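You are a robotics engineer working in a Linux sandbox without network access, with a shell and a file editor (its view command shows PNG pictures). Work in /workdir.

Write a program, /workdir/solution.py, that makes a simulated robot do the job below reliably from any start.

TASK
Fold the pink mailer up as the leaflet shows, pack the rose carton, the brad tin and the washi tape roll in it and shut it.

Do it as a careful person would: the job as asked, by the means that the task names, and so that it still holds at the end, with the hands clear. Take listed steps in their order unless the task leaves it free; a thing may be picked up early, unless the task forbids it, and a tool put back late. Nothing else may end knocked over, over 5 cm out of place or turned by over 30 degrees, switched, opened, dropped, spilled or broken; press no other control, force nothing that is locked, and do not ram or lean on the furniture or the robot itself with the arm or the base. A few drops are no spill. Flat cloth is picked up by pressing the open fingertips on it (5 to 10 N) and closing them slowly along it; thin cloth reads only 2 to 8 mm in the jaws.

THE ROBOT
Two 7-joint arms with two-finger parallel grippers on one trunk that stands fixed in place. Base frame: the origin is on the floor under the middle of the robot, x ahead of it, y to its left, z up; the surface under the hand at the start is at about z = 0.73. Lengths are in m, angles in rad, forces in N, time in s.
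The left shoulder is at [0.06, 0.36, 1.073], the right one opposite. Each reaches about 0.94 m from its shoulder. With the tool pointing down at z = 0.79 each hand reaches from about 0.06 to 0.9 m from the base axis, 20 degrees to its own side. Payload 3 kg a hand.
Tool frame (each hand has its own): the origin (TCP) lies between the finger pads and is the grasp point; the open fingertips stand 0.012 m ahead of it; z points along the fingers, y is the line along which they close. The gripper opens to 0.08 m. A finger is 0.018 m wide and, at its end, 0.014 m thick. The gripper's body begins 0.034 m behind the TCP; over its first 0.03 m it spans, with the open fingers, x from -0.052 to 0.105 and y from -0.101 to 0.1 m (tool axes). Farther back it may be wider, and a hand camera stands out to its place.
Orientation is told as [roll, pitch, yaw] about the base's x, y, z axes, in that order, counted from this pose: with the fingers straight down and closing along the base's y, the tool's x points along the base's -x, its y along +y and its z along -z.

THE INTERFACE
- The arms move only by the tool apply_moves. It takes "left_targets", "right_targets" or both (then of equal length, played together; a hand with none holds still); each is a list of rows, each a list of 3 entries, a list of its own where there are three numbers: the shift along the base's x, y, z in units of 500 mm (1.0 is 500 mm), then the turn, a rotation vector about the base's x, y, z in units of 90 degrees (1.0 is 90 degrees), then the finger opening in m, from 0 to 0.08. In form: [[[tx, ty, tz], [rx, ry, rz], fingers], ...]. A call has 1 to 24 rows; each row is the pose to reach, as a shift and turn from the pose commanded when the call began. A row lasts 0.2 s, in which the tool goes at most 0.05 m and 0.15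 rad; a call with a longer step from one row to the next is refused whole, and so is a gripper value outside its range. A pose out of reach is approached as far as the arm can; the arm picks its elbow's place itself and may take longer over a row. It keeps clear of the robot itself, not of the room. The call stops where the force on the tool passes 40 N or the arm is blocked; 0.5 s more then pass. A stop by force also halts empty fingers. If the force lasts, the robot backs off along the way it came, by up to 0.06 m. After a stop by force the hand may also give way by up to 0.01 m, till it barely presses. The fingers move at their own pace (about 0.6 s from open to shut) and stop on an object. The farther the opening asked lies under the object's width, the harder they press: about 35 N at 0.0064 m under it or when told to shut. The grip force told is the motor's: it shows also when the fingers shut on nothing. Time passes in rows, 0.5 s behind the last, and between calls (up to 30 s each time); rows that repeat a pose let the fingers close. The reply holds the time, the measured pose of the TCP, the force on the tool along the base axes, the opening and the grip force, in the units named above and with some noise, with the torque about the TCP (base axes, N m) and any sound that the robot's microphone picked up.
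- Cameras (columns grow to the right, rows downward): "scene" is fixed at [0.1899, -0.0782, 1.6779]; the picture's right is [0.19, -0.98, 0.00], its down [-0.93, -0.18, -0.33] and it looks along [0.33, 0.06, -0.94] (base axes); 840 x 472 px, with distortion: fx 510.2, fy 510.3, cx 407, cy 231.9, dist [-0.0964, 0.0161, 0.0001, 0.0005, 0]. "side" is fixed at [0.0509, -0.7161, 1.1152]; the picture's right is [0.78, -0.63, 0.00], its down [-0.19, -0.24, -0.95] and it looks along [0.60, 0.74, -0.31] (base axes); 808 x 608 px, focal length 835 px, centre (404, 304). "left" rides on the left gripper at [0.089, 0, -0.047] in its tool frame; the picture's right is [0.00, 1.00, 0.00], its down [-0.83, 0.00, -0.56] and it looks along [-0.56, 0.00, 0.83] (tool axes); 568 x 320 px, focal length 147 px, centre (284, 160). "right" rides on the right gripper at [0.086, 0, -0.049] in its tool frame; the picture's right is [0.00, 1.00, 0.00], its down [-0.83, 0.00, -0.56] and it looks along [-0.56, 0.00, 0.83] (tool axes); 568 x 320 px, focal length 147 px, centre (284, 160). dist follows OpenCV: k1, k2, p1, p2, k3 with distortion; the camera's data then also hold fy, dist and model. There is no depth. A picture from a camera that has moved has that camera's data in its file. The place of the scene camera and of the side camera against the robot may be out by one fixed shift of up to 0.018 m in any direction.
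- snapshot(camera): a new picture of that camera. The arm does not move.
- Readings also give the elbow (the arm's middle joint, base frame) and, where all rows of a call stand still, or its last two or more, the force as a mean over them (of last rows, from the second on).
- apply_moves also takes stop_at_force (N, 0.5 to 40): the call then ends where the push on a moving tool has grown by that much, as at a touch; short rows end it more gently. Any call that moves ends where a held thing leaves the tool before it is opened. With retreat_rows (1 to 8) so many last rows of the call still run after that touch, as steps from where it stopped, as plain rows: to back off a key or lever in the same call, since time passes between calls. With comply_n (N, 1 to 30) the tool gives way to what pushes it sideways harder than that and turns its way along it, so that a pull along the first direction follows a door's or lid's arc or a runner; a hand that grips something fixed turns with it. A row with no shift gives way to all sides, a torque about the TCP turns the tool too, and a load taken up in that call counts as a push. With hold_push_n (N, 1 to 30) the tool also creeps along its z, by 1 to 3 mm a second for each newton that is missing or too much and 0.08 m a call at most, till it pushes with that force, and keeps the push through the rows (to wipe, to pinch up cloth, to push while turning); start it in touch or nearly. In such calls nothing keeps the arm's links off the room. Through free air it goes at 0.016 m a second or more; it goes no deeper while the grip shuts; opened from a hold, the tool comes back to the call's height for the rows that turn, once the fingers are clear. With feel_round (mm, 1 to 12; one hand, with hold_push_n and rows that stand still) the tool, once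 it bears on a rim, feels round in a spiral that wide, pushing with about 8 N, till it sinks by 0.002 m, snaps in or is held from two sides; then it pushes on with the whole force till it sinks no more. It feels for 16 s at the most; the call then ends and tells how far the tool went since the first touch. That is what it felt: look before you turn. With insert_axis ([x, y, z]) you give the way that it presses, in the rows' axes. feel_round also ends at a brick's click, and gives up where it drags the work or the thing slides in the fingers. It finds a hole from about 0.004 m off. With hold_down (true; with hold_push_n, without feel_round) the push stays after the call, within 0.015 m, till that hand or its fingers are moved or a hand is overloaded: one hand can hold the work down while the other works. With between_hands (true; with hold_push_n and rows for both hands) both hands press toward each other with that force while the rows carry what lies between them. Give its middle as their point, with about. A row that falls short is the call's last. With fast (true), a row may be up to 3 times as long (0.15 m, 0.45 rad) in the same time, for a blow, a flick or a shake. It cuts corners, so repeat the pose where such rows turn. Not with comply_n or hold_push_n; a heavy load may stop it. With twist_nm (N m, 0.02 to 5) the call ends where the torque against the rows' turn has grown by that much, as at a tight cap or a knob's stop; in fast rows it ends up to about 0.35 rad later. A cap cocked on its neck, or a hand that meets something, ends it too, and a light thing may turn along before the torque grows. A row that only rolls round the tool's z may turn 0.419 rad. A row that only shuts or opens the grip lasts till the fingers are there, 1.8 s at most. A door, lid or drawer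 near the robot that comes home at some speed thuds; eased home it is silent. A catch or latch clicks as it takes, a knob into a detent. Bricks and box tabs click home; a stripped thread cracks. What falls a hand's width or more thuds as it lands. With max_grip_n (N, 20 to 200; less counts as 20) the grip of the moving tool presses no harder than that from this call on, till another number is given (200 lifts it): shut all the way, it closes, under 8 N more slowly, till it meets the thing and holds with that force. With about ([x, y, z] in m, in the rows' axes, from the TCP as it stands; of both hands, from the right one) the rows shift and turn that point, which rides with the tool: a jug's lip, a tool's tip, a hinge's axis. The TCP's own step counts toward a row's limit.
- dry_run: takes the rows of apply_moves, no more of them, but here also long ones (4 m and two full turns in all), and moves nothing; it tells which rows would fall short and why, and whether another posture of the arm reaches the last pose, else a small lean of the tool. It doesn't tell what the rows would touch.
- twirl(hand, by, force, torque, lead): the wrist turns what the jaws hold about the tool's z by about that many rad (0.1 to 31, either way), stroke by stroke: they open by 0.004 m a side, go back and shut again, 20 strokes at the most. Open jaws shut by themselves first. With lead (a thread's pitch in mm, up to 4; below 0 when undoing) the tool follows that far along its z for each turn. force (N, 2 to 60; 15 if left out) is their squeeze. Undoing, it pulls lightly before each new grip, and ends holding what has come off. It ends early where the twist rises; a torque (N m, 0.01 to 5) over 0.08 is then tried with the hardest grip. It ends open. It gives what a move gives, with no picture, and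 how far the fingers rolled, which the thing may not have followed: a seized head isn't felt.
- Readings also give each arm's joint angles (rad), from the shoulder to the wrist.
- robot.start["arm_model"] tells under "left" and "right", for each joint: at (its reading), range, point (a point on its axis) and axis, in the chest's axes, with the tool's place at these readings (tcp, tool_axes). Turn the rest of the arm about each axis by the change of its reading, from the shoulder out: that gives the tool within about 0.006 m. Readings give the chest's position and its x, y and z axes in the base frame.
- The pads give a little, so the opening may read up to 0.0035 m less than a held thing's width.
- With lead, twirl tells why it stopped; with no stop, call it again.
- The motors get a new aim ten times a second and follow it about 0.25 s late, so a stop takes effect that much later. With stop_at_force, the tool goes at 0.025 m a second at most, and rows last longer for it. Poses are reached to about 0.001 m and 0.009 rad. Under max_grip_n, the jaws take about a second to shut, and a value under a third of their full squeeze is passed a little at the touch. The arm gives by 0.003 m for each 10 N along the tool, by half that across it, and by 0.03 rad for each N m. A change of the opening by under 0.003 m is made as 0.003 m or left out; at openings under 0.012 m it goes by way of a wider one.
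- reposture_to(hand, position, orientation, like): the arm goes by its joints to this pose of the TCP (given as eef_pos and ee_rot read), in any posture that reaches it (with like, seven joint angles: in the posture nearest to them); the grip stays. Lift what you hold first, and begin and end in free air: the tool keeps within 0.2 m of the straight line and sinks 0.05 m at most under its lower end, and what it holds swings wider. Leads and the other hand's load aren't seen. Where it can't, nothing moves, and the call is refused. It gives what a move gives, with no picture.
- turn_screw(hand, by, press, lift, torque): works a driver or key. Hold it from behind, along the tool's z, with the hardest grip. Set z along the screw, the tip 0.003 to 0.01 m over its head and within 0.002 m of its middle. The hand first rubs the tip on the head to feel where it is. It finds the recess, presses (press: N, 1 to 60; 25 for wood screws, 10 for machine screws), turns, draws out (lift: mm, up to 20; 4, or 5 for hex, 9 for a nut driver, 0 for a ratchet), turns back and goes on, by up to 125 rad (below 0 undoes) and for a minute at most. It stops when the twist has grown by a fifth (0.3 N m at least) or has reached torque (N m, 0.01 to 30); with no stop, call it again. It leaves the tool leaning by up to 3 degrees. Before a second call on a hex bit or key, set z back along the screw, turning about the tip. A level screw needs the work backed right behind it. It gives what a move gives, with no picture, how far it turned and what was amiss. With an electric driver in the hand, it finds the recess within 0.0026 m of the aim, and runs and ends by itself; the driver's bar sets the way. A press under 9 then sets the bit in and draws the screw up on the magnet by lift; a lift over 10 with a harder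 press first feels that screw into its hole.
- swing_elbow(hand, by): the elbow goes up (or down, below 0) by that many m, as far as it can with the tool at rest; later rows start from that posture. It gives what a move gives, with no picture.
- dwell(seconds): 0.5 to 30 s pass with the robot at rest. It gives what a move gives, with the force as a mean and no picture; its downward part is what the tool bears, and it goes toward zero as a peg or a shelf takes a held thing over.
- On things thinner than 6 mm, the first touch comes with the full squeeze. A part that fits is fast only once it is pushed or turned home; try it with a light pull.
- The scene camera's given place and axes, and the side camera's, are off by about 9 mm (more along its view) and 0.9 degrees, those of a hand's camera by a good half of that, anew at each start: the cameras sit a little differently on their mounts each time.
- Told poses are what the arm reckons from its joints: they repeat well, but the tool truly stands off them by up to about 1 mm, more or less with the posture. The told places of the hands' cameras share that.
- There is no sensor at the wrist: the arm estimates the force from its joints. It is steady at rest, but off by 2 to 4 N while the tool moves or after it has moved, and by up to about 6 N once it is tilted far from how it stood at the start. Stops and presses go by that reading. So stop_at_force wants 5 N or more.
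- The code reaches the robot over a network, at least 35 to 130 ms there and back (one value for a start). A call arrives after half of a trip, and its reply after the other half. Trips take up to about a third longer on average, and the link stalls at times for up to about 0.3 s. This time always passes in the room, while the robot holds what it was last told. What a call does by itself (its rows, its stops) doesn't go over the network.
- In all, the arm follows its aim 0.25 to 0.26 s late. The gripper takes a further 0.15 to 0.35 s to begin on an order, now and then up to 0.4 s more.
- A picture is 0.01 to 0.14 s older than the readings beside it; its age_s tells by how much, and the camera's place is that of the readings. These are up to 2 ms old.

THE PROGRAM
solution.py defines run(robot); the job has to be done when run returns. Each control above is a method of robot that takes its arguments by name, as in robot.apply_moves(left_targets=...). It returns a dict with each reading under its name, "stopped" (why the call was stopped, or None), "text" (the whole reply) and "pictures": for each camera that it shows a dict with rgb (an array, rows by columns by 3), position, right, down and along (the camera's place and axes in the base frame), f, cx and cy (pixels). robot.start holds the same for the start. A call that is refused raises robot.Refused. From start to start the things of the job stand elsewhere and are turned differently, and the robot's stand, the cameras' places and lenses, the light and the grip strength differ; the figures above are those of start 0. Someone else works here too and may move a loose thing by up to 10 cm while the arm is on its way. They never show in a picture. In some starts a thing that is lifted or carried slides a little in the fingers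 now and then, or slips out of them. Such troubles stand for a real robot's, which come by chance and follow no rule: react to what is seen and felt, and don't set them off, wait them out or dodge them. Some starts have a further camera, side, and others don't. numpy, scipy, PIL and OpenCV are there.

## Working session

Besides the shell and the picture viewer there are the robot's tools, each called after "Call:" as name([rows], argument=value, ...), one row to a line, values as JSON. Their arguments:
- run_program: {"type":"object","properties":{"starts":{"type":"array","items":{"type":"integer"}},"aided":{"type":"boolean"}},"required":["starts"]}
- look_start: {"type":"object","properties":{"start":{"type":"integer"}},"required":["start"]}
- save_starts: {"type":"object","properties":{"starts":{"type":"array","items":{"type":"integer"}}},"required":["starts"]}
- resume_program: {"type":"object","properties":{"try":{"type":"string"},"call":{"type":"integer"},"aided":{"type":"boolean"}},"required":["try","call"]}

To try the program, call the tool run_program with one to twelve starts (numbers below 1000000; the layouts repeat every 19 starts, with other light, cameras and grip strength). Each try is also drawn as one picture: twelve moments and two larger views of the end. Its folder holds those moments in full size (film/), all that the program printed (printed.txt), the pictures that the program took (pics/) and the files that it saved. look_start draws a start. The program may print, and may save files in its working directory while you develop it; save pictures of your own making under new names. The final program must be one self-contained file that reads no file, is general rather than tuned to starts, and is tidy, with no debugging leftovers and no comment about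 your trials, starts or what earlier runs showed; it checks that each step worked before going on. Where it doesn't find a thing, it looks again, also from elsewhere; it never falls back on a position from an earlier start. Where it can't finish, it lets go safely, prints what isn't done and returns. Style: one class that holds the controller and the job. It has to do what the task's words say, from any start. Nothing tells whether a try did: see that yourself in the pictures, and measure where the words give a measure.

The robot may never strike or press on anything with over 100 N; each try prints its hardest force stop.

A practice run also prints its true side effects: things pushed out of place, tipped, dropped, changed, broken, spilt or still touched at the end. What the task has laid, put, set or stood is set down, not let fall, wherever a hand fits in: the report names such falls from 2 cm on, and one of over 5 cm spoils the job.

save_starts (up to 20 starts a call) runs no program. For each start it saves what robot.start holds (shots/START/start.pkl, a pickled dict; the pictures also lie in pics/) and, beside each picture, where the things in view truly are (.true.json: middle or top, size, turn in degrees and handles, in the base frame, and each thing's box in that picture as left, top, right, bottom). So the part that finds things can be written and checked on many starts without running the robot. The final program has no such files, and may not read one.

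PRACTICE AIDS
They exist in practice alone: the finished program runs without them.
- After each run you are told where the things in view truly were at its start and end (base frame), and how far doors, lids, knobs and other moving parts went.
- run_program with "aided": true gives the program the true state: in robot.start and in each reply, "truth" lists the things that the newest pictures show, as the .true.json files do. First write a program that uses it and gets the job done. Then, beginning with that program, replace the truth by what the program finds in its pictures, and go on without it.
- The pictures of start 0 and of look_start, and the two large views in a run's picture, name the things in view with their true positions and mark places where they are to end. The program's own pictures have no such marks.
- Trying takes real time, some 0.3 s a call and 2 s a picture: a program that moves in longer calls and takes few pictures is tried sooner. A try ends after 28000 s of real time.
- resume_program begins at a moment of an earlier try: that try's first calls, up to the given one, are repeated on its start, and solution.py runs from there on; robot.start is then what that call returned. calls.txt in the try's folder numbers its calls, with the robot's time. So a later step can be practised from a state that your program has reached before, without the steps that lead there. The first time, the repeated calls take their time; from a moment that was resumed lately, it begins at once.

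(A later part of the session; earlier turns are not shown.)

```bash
        if on_panel('tuck', self.folds, (0, 250, 0))[2] < 9:
            self.go('right', [by_edge(206, 70), by_edge(206, 15)])
            self.go('right', [by_edge(206, -.2)], step=4)
            self.go('right', [by_edge(196.5, -.2)], step=2)
            self.go('right', [by_edge(*chain_end(LID_CHAIN, (a, 1.15 * a, .35 * a), 0, 0, interp(a, (10, 22), (2, 5))))
                              for a in sweep(0, 12, 1) + sweep(12, 22, 2)])
            self.go('right', [by_edge(190, 140), by_edge(215, 150)], step=20)
            self.folds['lid'] = 8
            watch_lid()
            if on_panel('tuck', self.folds, (0, 250, 0))[2] < 9:
                raise RuntimeError('the end of the lid did not come up')
        if self.folds['back'] < 20:
            self.go('right', [by_face(215, 150), by_face(207, 25)])
            self.go('right', [by_face(205, 2), by_face(196.5, 2)], step=4)
            self.go('right', [propping(angle) for angle in sweep(0, 12, 1) + sweep(12, 65, 2)])
            self.go('right', [by_face(40, 182, 28), by_face(110, 190, 28)], step=30)
            self.folds.update(back=36, lid=32)
            watch_lid()
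        back, lid = self.folds['back'], self.folds['lid']
        if back + lid < 35:
            raise RuntimeError('the lid did not stay up')
        self.swing_to('right', self.world(shifted(drawn_back(by_wing(back, lid + 8, 80), 90), z=20)))
        self.go('right', [drawn_back(by_wing(back, lid + 5, 80), 50), by_wing(back, lid + 3, 80)], step=20)
        self.pinch('right', by_wing(back, lid + 3, 80))
        bend = [by_wing(a, interp(a, (back, max(back + 1, 70), 90, 155), (lid + 3, min(lid, 10), -5, -72)))
                for a in sweep(back, 155, 4)]
        self.go('right', bend + [by_wing(a, interp(a, (72, 155), (-22, -72))) for a in sweep(155, 72, 5)])
        self.go('right', jaws(by_wing(72, -22), 70, 70, 70) + [drawn_back(by_wing(72, -22, 70), 90)])
        self.let_up('left')
        self.folds.update(back=70, lid=-27)
        self.lift('right', 50)
        for hand in HANDS:
            self.stand_back(hand)
        self.look('back', 'lid')

    def fold_ears(self, side):
        """Sweep this side's two ears in, well past square."""
        def bearing(axes, normal, half, reach):
            facing = np.clip(4 * normal @ axes, -1, 1)
            return 9 * facing[0], half + reach * facing[1], 12

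        def at_back(angle, gap=0):
            wall = interp(angle, (0, 20, 60, 90, 135), (self.folds['back'], 80, 80, 72, 64))
            frame, shift = panel_frames({'back': wall, 'right back ear': angle})['right back ear']
            spot = vec(interp(angle, (0, 60, 135), (116, 113, 110)), interp(angle, (60, 135), (77.5, 81.5)), -gap)
            opening = interp(angle, (15, 45, 90), (60, 36, 24))
            axes = (ry(interp(angle, (45, 110), (0, 15))) @ rz(interp(angle, (15, 75, 135), (0, -75, -85)))
                    @ ry(interp(angle, (0, 30, 75, 100), (30, 28, 12, 10))) @ rz(180) @ DOWN)
            return touching(frame @ spot + shift, axes, bearing(axes, frame[:, 2], -opening / 2 - 7, 7), opening)

        def at_front(angle, gap=0):
            frame, shift = panel_frames({'front': 88, 'right front ear': angle})['right front ear']
            axes = ry(interp(angle, (90, 135), (15, 18))) @ rz(100) @ DOWN
            return touching(frame @ vec(113, -77.5, -gap) + shift, axes, bearing(axes, frame[:, 2], 0, 14), 0)

        hand = SIDES[side]
        self.present(side, 88, 290)
        self.swing_to(hand, self.world(shifted(at_back(0, 14), x=50, z=100), side), 40)
        self.go(hand, [shifted(at_back(0, 14), x=50, z=21), at_back(0, 14), at_back(0)], side, step=15)
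        self.go(hand, [at_back(angle) for angle in sweep(0, 143, 5) + sweep(143, 75, 8)], side)
        self.go(hand, [shifted(at_back(75, 6), z=70), shifted(at_front(0, 8), z=70), at_front(0, 8)], side, step=25)
        self.go(hand, [at_front(angle) for angle in sweep(0, 143, 5) + sweep(143, 60, 8)], side)
        self.folds.update({f'{hand} front ear': 72, f'{hand} back ear': 70, 'back': 65})
        self.stand_back(hand)
        self.look(f'{hand} front ear', f'{hand} back ear')

    def raise_side(self, side):
        """Tip the mailer a little, slip a slanting pad under this side and push its outer wall upright."""
        def ramp(x, z):
            return touching((x, -20, z), ry(42) @ rz(90) @ DOWN, (0, -40, 12), 80)

        def pushing(angle):
            out, up = chain_end(SIDE_CHAIN, (angle, interp(angle, (7, 35), (8, 22)), 0), 42, interp(angle, (20, 50), (10, 16)))
            return ramp(83.2 + out, up)

        hand = SIDES[side]
        self.present(side, 75, 285 if side < 0 else 345)
        self.swing_to(hand, self.world(ramp(215, 110), side), 35)
        grip, pivot = self.front_grip(75), vec(-83.2, 0, 0)
        self.move_holder([(pivot + ry(-7) @ (grip[0] - pivot), ry(-7) @ grip[1], 0)], turn_step=1.7)
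        self.go(hand, [ramp(212, 40)], side, step=30)
        self.go(hand, [ramp(208, 18), ramp(185, 18)], side, step=8)
        self.move_holder([grip, shifted(grip, z=-4)], step=3, turn_step=1.7)
        self.go(hand, [pushing(angle) for angle in sweep(7, 91, 4) + [80, 65, 50, 40]], side)
        self.go(hand, [shifted(pushing(40), x=50), shifted(pushing(40), x=105, z=10)], side)
        self.move_holder([grip])
        self.folds[f'{hand} outer'] = 44
        self.stand_back(hand)
        self.look(f'{hand} outer', f'{hand} top')

    def square_walls(self, side):
        """Press the fingertips on the corners of the far ears and draw both walls upright by them."""
        def corner(angle):
            return 51.5 + 51 * cos(angle) - 22 * sin(angle), CARD / 2 + 51 * sin(angle) + 22 * cos(angle)

        def drawing(share, down):
            start = np.array([corner(self.folds[name]) for name in ('front', 'back')])
            front, back = (corner(self.folds[name] + share * (90 - self.folds[name])) for name in ('front', 'back'))
            point = interp(share, (0, .45), (-85, -76.5)), (back[0] - front[0]) / 2, (front[1] + back[1]) / 2 - down
            return touching(point, ry(-20) @ DOWN, (0, 0, 12), min(80, 80 + front[0] + back[0] - start[:, 0].sum()))

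        hand = SIDES[-side]
        self.swing_to(hand, self.world(drawing(0, -80), side))
        self.look(stray=0)
        self.pin_down(hand, drawing(0, 0), 11, side)
        down = self.world(drawing(0, 0), side)[0][2] - self.aim[hand][0][2]
        self.go(hand, [drawing(share, down) for share in sweep(0, 1.08, .095)], side)
        self.aim[hand] = self.aim[hand][:2] + self.measured(hand)[2:]
        self.move({hand: [self.aim[hand]] * 6}, hold_push_n=14, hold_down=True)
        self.pressing = hand
        self.folds.update({'front': 89, 'back': 86})
        self.folds.update({name: 90 for name in self.folds if 'ear' in name})

    def roll_side_in(self, side):
        """Roll this side's inner wall over the ears, between the two fingers, till its tab sits in the floor."""
        def straddling(x, z, tilt, opening, reach=0):
            return touching((x, -15, z), ry(tilt) @ rz(90) @ DOWN, (0, opening / 2 + reach, 12), opening)

        def lifting(angle, gap=0):
            bend, tilt = interp(angle, (25, 45, 80, 90), (10, 14, 50, 82)), interp(angle, (25, 60), (22, 36))
            out, up = chain_end(SIDE_CHAIN, (angle, .75 * bend, .25 * bend), tilt, 10)
            return straddling(83.2 + out + gap, up, tilt, interp(angle, (25, 60), (20, 52)), 14)

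        def tucking(heading):
            clearing = np.degrees(np.arccos(np.clip(
                (54 * cos(270 - heading) + 1.5 * sin(270 - heading) - 51.6) / 6.8, -1, 1)))
            top = min(interp(heading, (180, 228), (66, 98)), clearing)
            out, up = chain_end((53, 6.8, 39), (90, top, heading - 90 - top))
            tilt = interp(heading, (180, 215, 248), (36, 18, 0))
            return straddling(83.2 + out, up, tilt, (1.5 - out) / cos(tilt))

        hand, first = SIDES[side], not self.latched(-side)
        self.present(side, 75 if first else 88, 285 if side < 0 else 345)
        self.swing_to(hand, self.world(shifted(lifting(30, 20), z=60), side), 35)
        self.move_holder([shifted(self.front_grip(self.grip_angle), z=-4)], step=3)
        self.go(hand, [lifting(30, 20)] + [lifting(angle) for angle in [30] + sweep(30, 90, 4.5)], side)
        self.go(hand, [tucking(heading) for heading in (176, 178, 180, 180)], side, step=10)
        if first:
            self.folds.update({f'{hand} outer': 93, f'{hand} top': 67, f'{hand} inner': 20,
                               f'{hand} front ear': 106, f'{hand} back ear': 106})
            self.release_front()
            self.square_walls(side)
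        self.go(hand, [tucking(heading) for heading in sweep(180, 248, 4) + sweep(248, 270, 2) + [270] * 2], side)
        self.press_down(hand, 16, 10, step=2.5)
        self.relax(hand)
        self.move({hand: jaws(self.aim[hand], 15, 15, 15)})
        self.press_down(hand, 18, 22, step=2)
        self.relax(hand)
        self.move({hand: jaws(shifted(self.aim[hand], z=2), 22, 30)})
        self.lift(hand, 60, step=20)
        if first:
            self.let_up(SIDES[-side])
            self.stand_back(SIDES[-side])
        else:
            self.move_holder([self.front_grip(self.grip_angle)])
        self.folds.update({name: 90 for name in self.folds if name.startswith(hand) and 'wing' not in name})
        self.folds.update({'front': 89, 'back': 88, 'lid': -31})
        self.stand_back(hand)
        self.look(f'{hand} outer', f'{hand} top', f'{hand} inner')

E
cat > 6_shut.py <<'E'
    # ------------------------------------------------------------------ packing

    def in_box(self, place):
        return (rz(-self.box[2]) @ (vec(*place[:2], 0) - vec(*self.box[:2], 0)))[:2]

    def overlook(self, place, height):
        """Put the left hand's camera straight over a place, and take a picture."""
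        axes = rx(-12) @ rz(-90) @ DOWN
        self.swing_to('left', touching((place[0], place[1] + 30, height), axes, (89, 0, -47), 80), 35)
        return self.picture('left')

    def find_thing(self, name):
        """Look for a thing on the board, then all round the mailer."""
        places = [] if self.board is None else [self.board]
        places += [self.box[:2] + offset for offset in ((0, 280), (0, 120), (120, 280), (-80, 400))]
        for place in places:
            found = self.spot_things(self.overlook(place, 290), place, 480, 6)
            if name in found and np.abs(self.in_box(found[name])).max() > 75:
                return found[name]
        raise RuntimeError(f'the {name} was not found')

    def pack(self, name, over, goal, offset, tilt):
        """Lift a thing into the free part of the box, and slide it along the floor to its place."""
        axes = rx(tilt) @ rz(90) @ DOWN

        def holding(place, height, opening=0):
            return touching((place[0], place[1] + offset, height), axes, (0, 0, 12), opening)

        def frame(place):
            return vec(*place[:2], self.box[2] + (wrap(place[2] + 90 - self.box[2], 180) if 'carton' in name else 0))

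        place = self.find_thing(name)
        self.swing_to('left', self.world(holding((0, 0), 110, 65), box=frame(place)), 25)
        place = self.spot_things(self.picture('left'), place, 150, 6).get(name)
        if place is None:
            raise RuntimeError(f'the {name} is no longer where it was')
        grasp = self.world(holding((0, 0), 17.5, 65), box=frame(place))
        self.move({'left': [shifted(grasp, z=90), shifted(grasp, z=30)]})
        self.move({'left': [grasp]}, step=10)
        self.move({'left': jaws(grasp, 0, 0)}, max_grip_n=20)
        self.lift('left', 85, step=30)
        self.go('left', [holding(over, 100)], step=30)
        self.look()
        if self.measured('left')[2] < 30:
            raise RuntimeError(f'the {name} is not in the jaws')
        self.go('left', [holding(over, 100), holding(over, 30)], step=25)
        self.go('left', [holding(over, 17), holding(goal, 16.5), holding(goal, 15.2)], step=4)
        loose = holding(goal, 15.2, THINGS[name][1] + 4)
        self.go('left', [loose] * 3 + [shifted(loose, z=85)], step=20)
        if 'carton' in name:
            self.go('left', [holding((22, 26), 60), holding((22, 26), 15)], step=20)
            self.go('left', [holding((-4.5, 26), 15)], step=5)
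            self.go('left', [holding((6, 26), 15), holding((6, 26), 100)], step=30)
        self.move({'left': [self.aim['left']]}, max_grip_n=200)
        self.check_contents()

    def check_contents(self):
        view = self.overlook(self.box[:2] - (15, 0), 230)
        self.look()
        self.contents = {name: self.in_box(place) for name, place in self.spot_things(view, self.box, 200, CARD).items()
                         if np.all(np.abs(self.in_box(place)) < (60, 36))}

    def packed(self, name):
        return name in self.contents

    # ------------------------------------------------------------------ shutting

    @staticmethod
    def on_lid(angle, pose):
        """A pose given from the middle of the lid's crease, with y along the lid and z off its inner face."""
        axes, shift = panel_frames({'back': 90.5, 'lid': angle - .5})['lid']
        return axes @ (pose[0] + vec(0, 104.4, CARD / 2)) + shift, axes @ pose[1], pose[2]

    def fold_flaps(self):
        """Crease the tuck so that it stays springy, and squeeze both wings flat so that they stay square."""
        slanted, straight = rz(-66) @ rx(90), rx(90)

        def by_wing(angle, opening=0):
            return vec(72, 0, 0) + ry(-angle) @ vec(31, 62, 0), ry(-angle) @ slanted, opening

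        def by_tuck(angle, opening=0):
            return vec(20, 99.6, 0) + rx(angle) @ vec(0, 38, 0), rx(angle) @ straight, opening

        def over_wing(x, z, opening):
            return touching((x, 62, z), slanted, (-8.7, opening / 2, 11.7), opening)

        def at_edge(angle, gap=0):
            return over_wing(73.5 + 42 * cos(angle) + gap, 42 * sin(angle) - interp(angle, (47, 90), (5, 10)), 46)

        def go(side, lid, poses, **options):
            self.go(SIDES[side], [self.on_lid(lid, pose) for pose in poses], side, **options)

        def both(left, right, **options):
            self.move({'left': [self.world(self.on_lid(*pair), -1) for pair in left],
                       'right': [self.world(self.on_lid(*pair)) for pair in right]}, **options)

        def flatten_wing(side):
            go(side, -35, [by_wing(a) for a in sweep(0, 75, 9) + [62, 49, 36]] + jaws(by_wing(36), 15, 25, 25)
               + [drawn_back(by_wing(36, 25), 36), at_edge(35, 22)], step=20)
            go(side, -35, [at_edge(35, 3)] + [at_edge(a) for a in [35] + sweep(35, 94, 7)], step=8)
            go(side, -35, [over_wing(*place) for place in ((62, 30, 40), (54, 26, 32), (46, 20, 24), (42, 14, 17), (42, 8, 10))]
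               + jaws(over_wing(42, 6.5, 8), 0, 0, 0), step=5)

        lid = self.folds['lid']
        self.swing_to('left', self.world(self.on_lid(lid, drawn_back(by_wing(0, 50), 70)), -1))
        go(-1, lid, [by_wing(0, 50)], step=20)
        self.pinch('left', self.on_lid(lid, by_wing(0, 50)), -1)
        go(-1, -15, [by_wing(0)])
        self.swing_to('right', self.world(self.on_lid(-15, drawn_back(by_tuck(0, 40), 60))))
        go(1, -15, [by_tuck(0, 40)], step=20)
        self.pinch('right', self.on_lid(-15, by_tuck(0, 40)))
        bends = [(interp(a, (0, 84), (-15, -40)), a) for a in sweep(0, 84, 8) + [70, 56, 42]]
        both([(lid, by_wing(0)) for lid, _ in bends], [(lid, by_tuck(a)) for lid, a in bends])
        clear = drawn_back(by_tuck(42, 25), 40)
        go(1, bends[-1][0], jaws(by_tuck(42), 15, 25, 25) + [clear, shifted(clear, x=100)], step=25)
        go(-1, -35, [by_wing(0)])
        self.swing_to('right', self.world(self.on_lid(-35, drawn_back(by_wing(0, 40), 70))))
        go(1, -35, [by_wing(0, 40)], step=20)
        self.pinch('right', self.on_lid(-35, by_wing(0, 40)))
        flatten_wing(1)
        flatten_wing(-1)
        away = [(-35, over_wing(42, opening - 3, opening)) for opening in (20, 30, 42, 56)]
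        away += [(-35, over_wing(100, 53, 56)), (-35, over_wing(160, 53, 56))]
        both(away, away, step=14)
        self.folds.update({'lid': -32, 'tuck': 38, 'left wing': 97, 'right wing': 97})
        for hand in HANDS:
            self.stand_back(hand)
        self.look('lid', 'tuck', 'left wing', 'right wing')

    def shut_lid(self):
        """With the box pinned, swing the lid over, pinch the tuck in behind the front wall and press the lid home."""
        def pin(height, x=79):
            return touching((x, -25, height), ry(78) @ DOWN, (-8.7, 0, 11.7), 22)

        def shoving(lid, along=0, gap=0, x=-25):
            axes = rx(90 + interp(lid, (-32, 0, 46), (-8, -38, -86)))
            return self.on_lid(lid, touching((x, along + interp(lid, (-32, 0), (94, 84)), -1.5 - gap), axes, (0, 14, 12), 0))

        def astride(lid, opening, slant, along=68):
            return self.on_lid(lid, touching((-25, along, -1.5), rx(90 + slant), (0, -opening / 2, 12), opening))

        def wedging(lid, tuck):
            span = vec(31.6 + 29 * cos(tuck) + 1.5 * sin(tuck), 29 * sin(tuck) - 1.5 * cos(tuck) + 1.5)
            return astride(lid, np.hypot(*span), -np.degrees(np.arctan2(*span)))

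        lid = self.folds['lid']
        self.swing_to('right', self.world(shoving(lid, 8, 10, 170)))
        self.swing_to('left', self.world(pin(110, 140), -1), 40)
        self.look()
        self.pin_down('left', pin(56), 12, -1)
        self.go('right', [shoving(lid, 8, 10), shoving(lid, 0, 8)], step=30)
        self.go('right', [shoving(angle) for angle in [lid] + sweep(lid, 46, 5.3)])
        self.go('right', [astride(46, 0, -92, 70), astride(46, 30, -94, 69), astride(46, 58, -92), astride(46, 60, -82),
                          wedging(46, 36)])
        self.go('right', [wedging(interp(tuck, (38, 108), (46, 54)), tuck) for tuck in [38] + sweep(38, 108, 5)])
        self.go('right', [wedging(angle, 108) for angle in sweep(54, 70, 2.4)])
        self.go('right', [astride(71, 44, -44), astride(72, 50, -56), astride(74, 50, -72), astride(75, 50, -84)])
        self.go('left', [pin(58)], -1, step=4)
        self.go('left', [pin(62, 110)], -1, step=10)
        self.go('right', [astride(76, 48, -96), astride(78, 30, -98), astride(80, 12, -96), astride(84, 12, -93),
                          shifted(astride(90, 12, -90), z=4)])
        self.press_down('right', 15, 20, step=2)
        self.let_up('right')
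        self.go('left', [pin(130, 160)], -1)
        self.folds.update({'lid': 90, 'tuck': 89})
        for hand in HANDS:
            self.stand_back(hand)
        self.look('lid')

E
cat > 7_run.py <<'E'
    # ------------------------------------------------------------------ the job

    def let_go(self):
        """Take the load off both hands, open them and draw them away from the mailer."""
        self.holder = self.pressing = None
        self.relax(*HANDS)
        for hand in HANDS:
            pose = drawn_back(self.aim[hand], 3)[:2] + (min(self.measured(hand)[2] + 14, 80),)
            self.move({hand: [pose] * 3 + [drawn_back(pose, 45)]}, step=12, max_grip_n=200)

    def recover(self):
        self.let_go()
        for hand in HANDS:
            self.stand_back(hand, 240)
        self.look(*(name for name in self.folds if abs(self.folds[name]) > 3), 'front', 'back', 'lid', stray=32)

    def ensure(self, what, done, step, *arguments):
        """Repeat a step, three times at the most, till the cameras show that it is done."""
        for _ in range(3):
            if done():
                return
            try:
                step(*arguments)
            except RuntimeError as trouble:
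                print(f'{what}: {trouble}')
                self.recover()
        if not done():
            raise RuntimeError(f'could not {what}')

    def bent(self, least, *names):
        return lambda: all(self.folds[name] > least for name in names)

    def fold_box(self):
        self.ensure('turn the blank', self.blank_in_place, self.turn_blank)
        self.ensure('raise the front wall', self.bent(60, 'front'), self.raise_front)
        self.ensure('raise the back wall', self.bent(60, 'back'), self.raise_back)
        for side in (1, -1):
            ears = f'{SIDES[side]} front ear', f'{SIDES[side]} back ear'
            self.ensure(f'fold the {SIDES[side]} ears in', self.bent(55, *ears), self.fold_ears, side)
        for side in (-1, 1):
            self.ensure(f'raise the {SIDES[side]} wall', self.bent(30, f'{SIDES[side]} outer'), self.raise_side, side)
        for side in (1, -1):
            self.ensure(f'roll the {SIDES[side]} wall in', lambda: self.latched(side), self.roll_side_in, side)

    def fill_box(self):
        self.hold_front(-1)
        self.carry(self.free_spot((480, -60), 70, 200, 200, 260))
        self.stand_back(self.release_front())
        self.contents = {}
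        for name, *way in (('rose carton', (-21, 14), (-23, 20), -8, 8), ('brad tin', (22, 16), (23, 26), -3, 8),
                           ('washi tape roll', (4, -23), (5, -14), -5, 0)):
            self.ensure(f'pack the {name}', lambda: self.packed(name), self.pack, name, *way)

    def shut_box(self):
        self.ensure('fold the flaps', self.bent(80, 'left wing', 'right wing'), self.fold_flaps)
        self.ensure('shut the lid', self.bent(85, 'lid'), self.shut_lid)

    def run(self):
        try:
            self.find_blank()
            self.fold_box()
            self.fill_box()
            self.shut_box()
        except RuntimeError as trouble:
            print(f'Not done: {trouble}')
            self.let_go()
        else:
            print('The mailer is folded, packed and shut.')


def run(robot):
    MailerPacker(robot).run()
E
cat > ../dev/fake.py <<'E'
"""kinematics-only stand-in: python3 dev/fake.py x y  -> joint margins, hand gaps, extents per stage"""
import sys, glob, pickle, numpy as np
sys.path.insert(0,'/workdir/dev')
exec(''.join(open(f).read() for f in sorted(glob.glob('/workdir/src/[1-7]*.py'))))
import kin, model
np.set_printoptions(precision=2,suppress=True,linewidth=200)
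st=pickle.load(open('/workdir/shots/0/start.pkl','rb'))
class Fake:
    class Refused(Exception): pass
    def __init__(s):
        s.start=st; s.q={h:np.array(st[h+'_joint angles']) for h in HANDS}; s.o={h:.08 for h in HANDS}; s.cmd={h:kin.ARM[h].fk(s.q[h])[:2] for h in HANDS}; s.reset(); s.t=0
    def reset(s): s.st=dict(marg=(9,),arm=9,hand=999,err=0,ext={})
    def note(s):
        P={}
        for h in HANDS:
            m=kin.margin(h,s.q[h])
            if m.min()<s.st['marg'][0]: s.st['marg']=(round(m.min(),2),h,int(m.argmin())+1)
            p,R=s.cmd[h]; p=(p-[0,0,.73])*1000; P[h]=(p,R,np.vstack([model.corners(a,b,3) for a,b in model.parts(s.o[h]*1000).values()])@R.T+p)
            if s.job.box is not None:
                for z in (8,28,65):
                    Q=P[h][2]; Q=Q[Q[:,2]<z][:,:2]-s.job.box[:2]
                    if len(Q): s.st['ext'][z]=np.maximum(s.st['ext'].get(z,-999),[-Q[:,0].min(),Q[:,0].max(),Q[:,1].max(),-Q[:,1].min()])
        s.st['arm']=min(s.st['arm'],kin.armgap(s.q['left'],s.q['right']))
        Q=(P['left'][2]-P['right'][0])@P['right'][1]; s.st['hand']=min(s.st['hand'],min(model.sdf(Q,a,b).min() for a,b in model.parts(s.o['right']*1000).values()))
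    def read(s):
        r={'stopped':None,'text':''}
        for h in HANDS:
            p,R=s.cmd[h]; r[h+'_eef_pos']=p; r[h+'_ee_rot']=Rotation.from_matrix(R@DOWN).as_euler('xyz'); r[h+'_opening']=max(s.o[h],.04 if s.job.carrying else .003); r[h+'_ft_force']=[0,0,0]
        return r
    def apply_moves(s,**k):
        c0=dict(s.cmd); hs=[h for h in HANDS if h+'_targets' in k]; N=len(k[hs[0]+'_targets']); assert N<=24; s.t+=N*.2+.6
        if 'max_grip_n' in k: s.job.carrying=k['max_grip_n']<100
        for i in range(N):
            for h in hs:
                t,w,o=k[h+'_targets'][i]; p=c0[h][0]+np.array(t)*.5; R=Rotation.from_rotvec(np.array(w)*np.pi/2).as_matrix()@c0[h][1]
                assert np.linalg.norm(p-s.cmd[h][0])<.05 and np.linalg.norm(turn_between(R,s.cmd[h][1]))<.15
                s.cmd[h]=(p,R); s.o[h]=o; s.q[h],e=kin.ARM[h].ik(p,R,s.q[h]); s.st['err']=max(s.st['err'],e)
            if i%3==0 or i==N-1: s.note()
        return s.read()
    def reposture_to(s,hand,position,orientation,like):
        q0=s.q[hand]; R=Rotation.from_euler('xyz',orientation).as_matrix()@DOWN; q1,e=kin.ARM[hand].ik(np.array(position),R,np.array(like)); s.st['err']=max(s.st['err'],e); s.t+=3
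        for t in np.linspace(0,1,6): s.q[hand]=q0+(q1-q0)*t; s.cmd[hand]=kin.ARM[hand].fk(s.q[hand])[:2]; s.note()
        if np.abs(q1-q0).max()>2.6: print('   big swing',hand,q1-q0)
        return s.read()
class J(MailerPacker):
    carrying=False
    def look(s,*a,**k): pass
    def picture(s,c): pass
    def press_down(s,hand,n,reach,step=1.): s.lift(hand,-3); return True
    def free_spot(s,wish,near,far,left,right): return vec(max(X,wish[0]) if X>490 else (X if far>220 else wish[0]), np.clip(wish[1],YR+right,YL-left))
    def spot_things(s,view,middle,size,floor): return {n:vec(*middle[:2],40) for n in THINGS}
    def check_contents(s): s.overlook(s.box[:2]-(15,0),230); s.n=getattr(s,'n',0)+1; s.contents=dict.fromkeys(list(THINGS)[:s.n])
    def find_blank(s):
        for h in HANDS: s.swing_to(h,s.vantage(h,(470,-130),170,300),40)
        s.box=vec(X,(YL+YR)/2,YAW); s.board=vec(X+80,YL+130)
        for turn in (65,0,-65): s.move({h:[s.vantage(h,s.box,130,220,turn)] for h in HANDS})
        s.rep('find')
    def rep(s,what):
        r=s.robot; print('%-26s t=%3.0f'%(what,r.t),s.box.round(),r.st['marg'],'arm %.0f hand %.0f err %.0f'%(r.st['arm']*1000,r.st['hand'],r.st['err']*1000),{z:v.astype(int).tolist() for z,v in r.st['ext'].items()} if EXT else ''); r.reset()
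    def ensure(s,what,done,step,*a): step(*a); s.rep(what)
X,YL,YR,YAW=map(float,sys.argv[1:5]); EXT=len(sys.argv)>5
f=Fake(); f.job=J(f); f.job.run()
E
cd /workdir; (time python3 dev/fake.py 475 170 -420 -40 e) 2>&1 | cut -c1-220
```

```text
find                       t= 15 [ 475. -125.  -40.] (np.float64(0.15), 'right', 4) arm 228 hand 99 err 0 {}
turn the blank             t= 46 [ 475.  -45. -180.] (np.float64(0.51), 'left', 4) arm 41 hand -4 err 0 {65: [111, 111, 187, 107], 28: [66, 66, 145, 65], 8: [54, 54, 133, 53]}
raise the front wall       t= 93 [ 475.  -45. -180.] (np.float64(0.51), 'right', 4) arm 60 hand 9 err 0 {28: [70, 81, 175, 143], 65: [157, 118, 242, 153], 8: [64, 69, 169, 32]}
raise the back wall        t=166 [ 475.  -45. -180.] (np.float64(0.33), 'right', 4) arm 90 hand 16 err 0 {65: [128, 212, 151, 378], 28: [91, 41, 141, 297], 8: [79, 29, 30, 285]}
fold the right ears in     t=211 [495. -60. -90.] (np.float64(0.33), 'right', 4) arm 64 hand 12 err 0 {28: [80, 172, 189, 281], 65: [157, 189, 205, 299], 8: [-26, 62, -243, 243]}
fold the left ears in      t=260 [ 495. -120.  -90.] (np.float64(0.1), 'left', 6) arm 111 hand 11 err 0 {28: [94, 96, 282, 172], 65: [176, 149, 300, 189], 8: [-28, 64, 245, -245]}
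raise the left wall        t=286 [ 495. -115.  -90.] (np.float64(0.44), 'left', 4) arm 190 hand 67 err 0 {28: [79, 12, 289, 184], 65: [175, 12, 322, 195]}
raise the right wall       t=326 [495. -60. -90.] (np.float64(0.29), 'right', 4) arm 176 hand 67 err 0 {28: [94, 12, 184, 289], 65: [176, 12, 195, 322]}
roll the right wall in     t=376 [495. -60. -90.] (np.float64(0.4), 'right', 4) arm 102 hand 18 err 0 {28: [88, 5, 172, 183], 65: [176, 58, 207, 309]}
roll the left wall in      t=414 [ 495. -115.  -90.] (np.float64(0.43), 'right', 4) arm 98 hand 6 err 0 {28: [70, 5, 183, 172], 65: [154, 47, 309, 189]}
pack the rose carton       t=452 [480. -60. -90.] (np.float64(0.27), 'left', 7) arm 4 hand -22 err 0 {28: [70, 105, 396, 208], 65: [154, 128, 428, 225]}
pack the brad tin          t=478 [480. -60. -90.] (np.float64(0.51), 'right', 4) arm 4 hand -24 err 0 {65: [105, 80, 461, 124], 28: [-2, 80, 406, 61]}
pack the washi tape roll   t=504 [480. -60. -90.] (np.float64(0.51), 'right', 4) arm 4 hand -22 err 0 {65: [48, 89, 461, 106], 28: [37, 78, 406, 43]}
fold the flaps             t=574 [480. -60. -90.] (np.float64(-0.43), 'left', 6) arm 4 hand -16 err 0 {65: [5, 189, 288, 288], 28: [-41, 62, 241, 241]}
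shut the lid               t=618 [480. -60. -90.] (np.float64(0.5), 'right', 2) arm 18 hand -6 err 0 {65: [143, 104, 281, -5], 28: [45, -5, 180, -155]}
The mailer is folded, packed and shut.

real	0m7.111s
user	0m6.893s
sys	0m0.108s
```

```bash
cd /workdir; ls; wc -l src/*
```

```text
dev
pics
runs
shots
solution.py
src
start0
v
  144 src/1_geometry.py
  162 src/2_control.py
  334 src/3_vision.py
   49 src/4_things.py
  333 src/5_fold.py
  169 src/6_shut.py
   72 src/7_run.py
 1263 total
```

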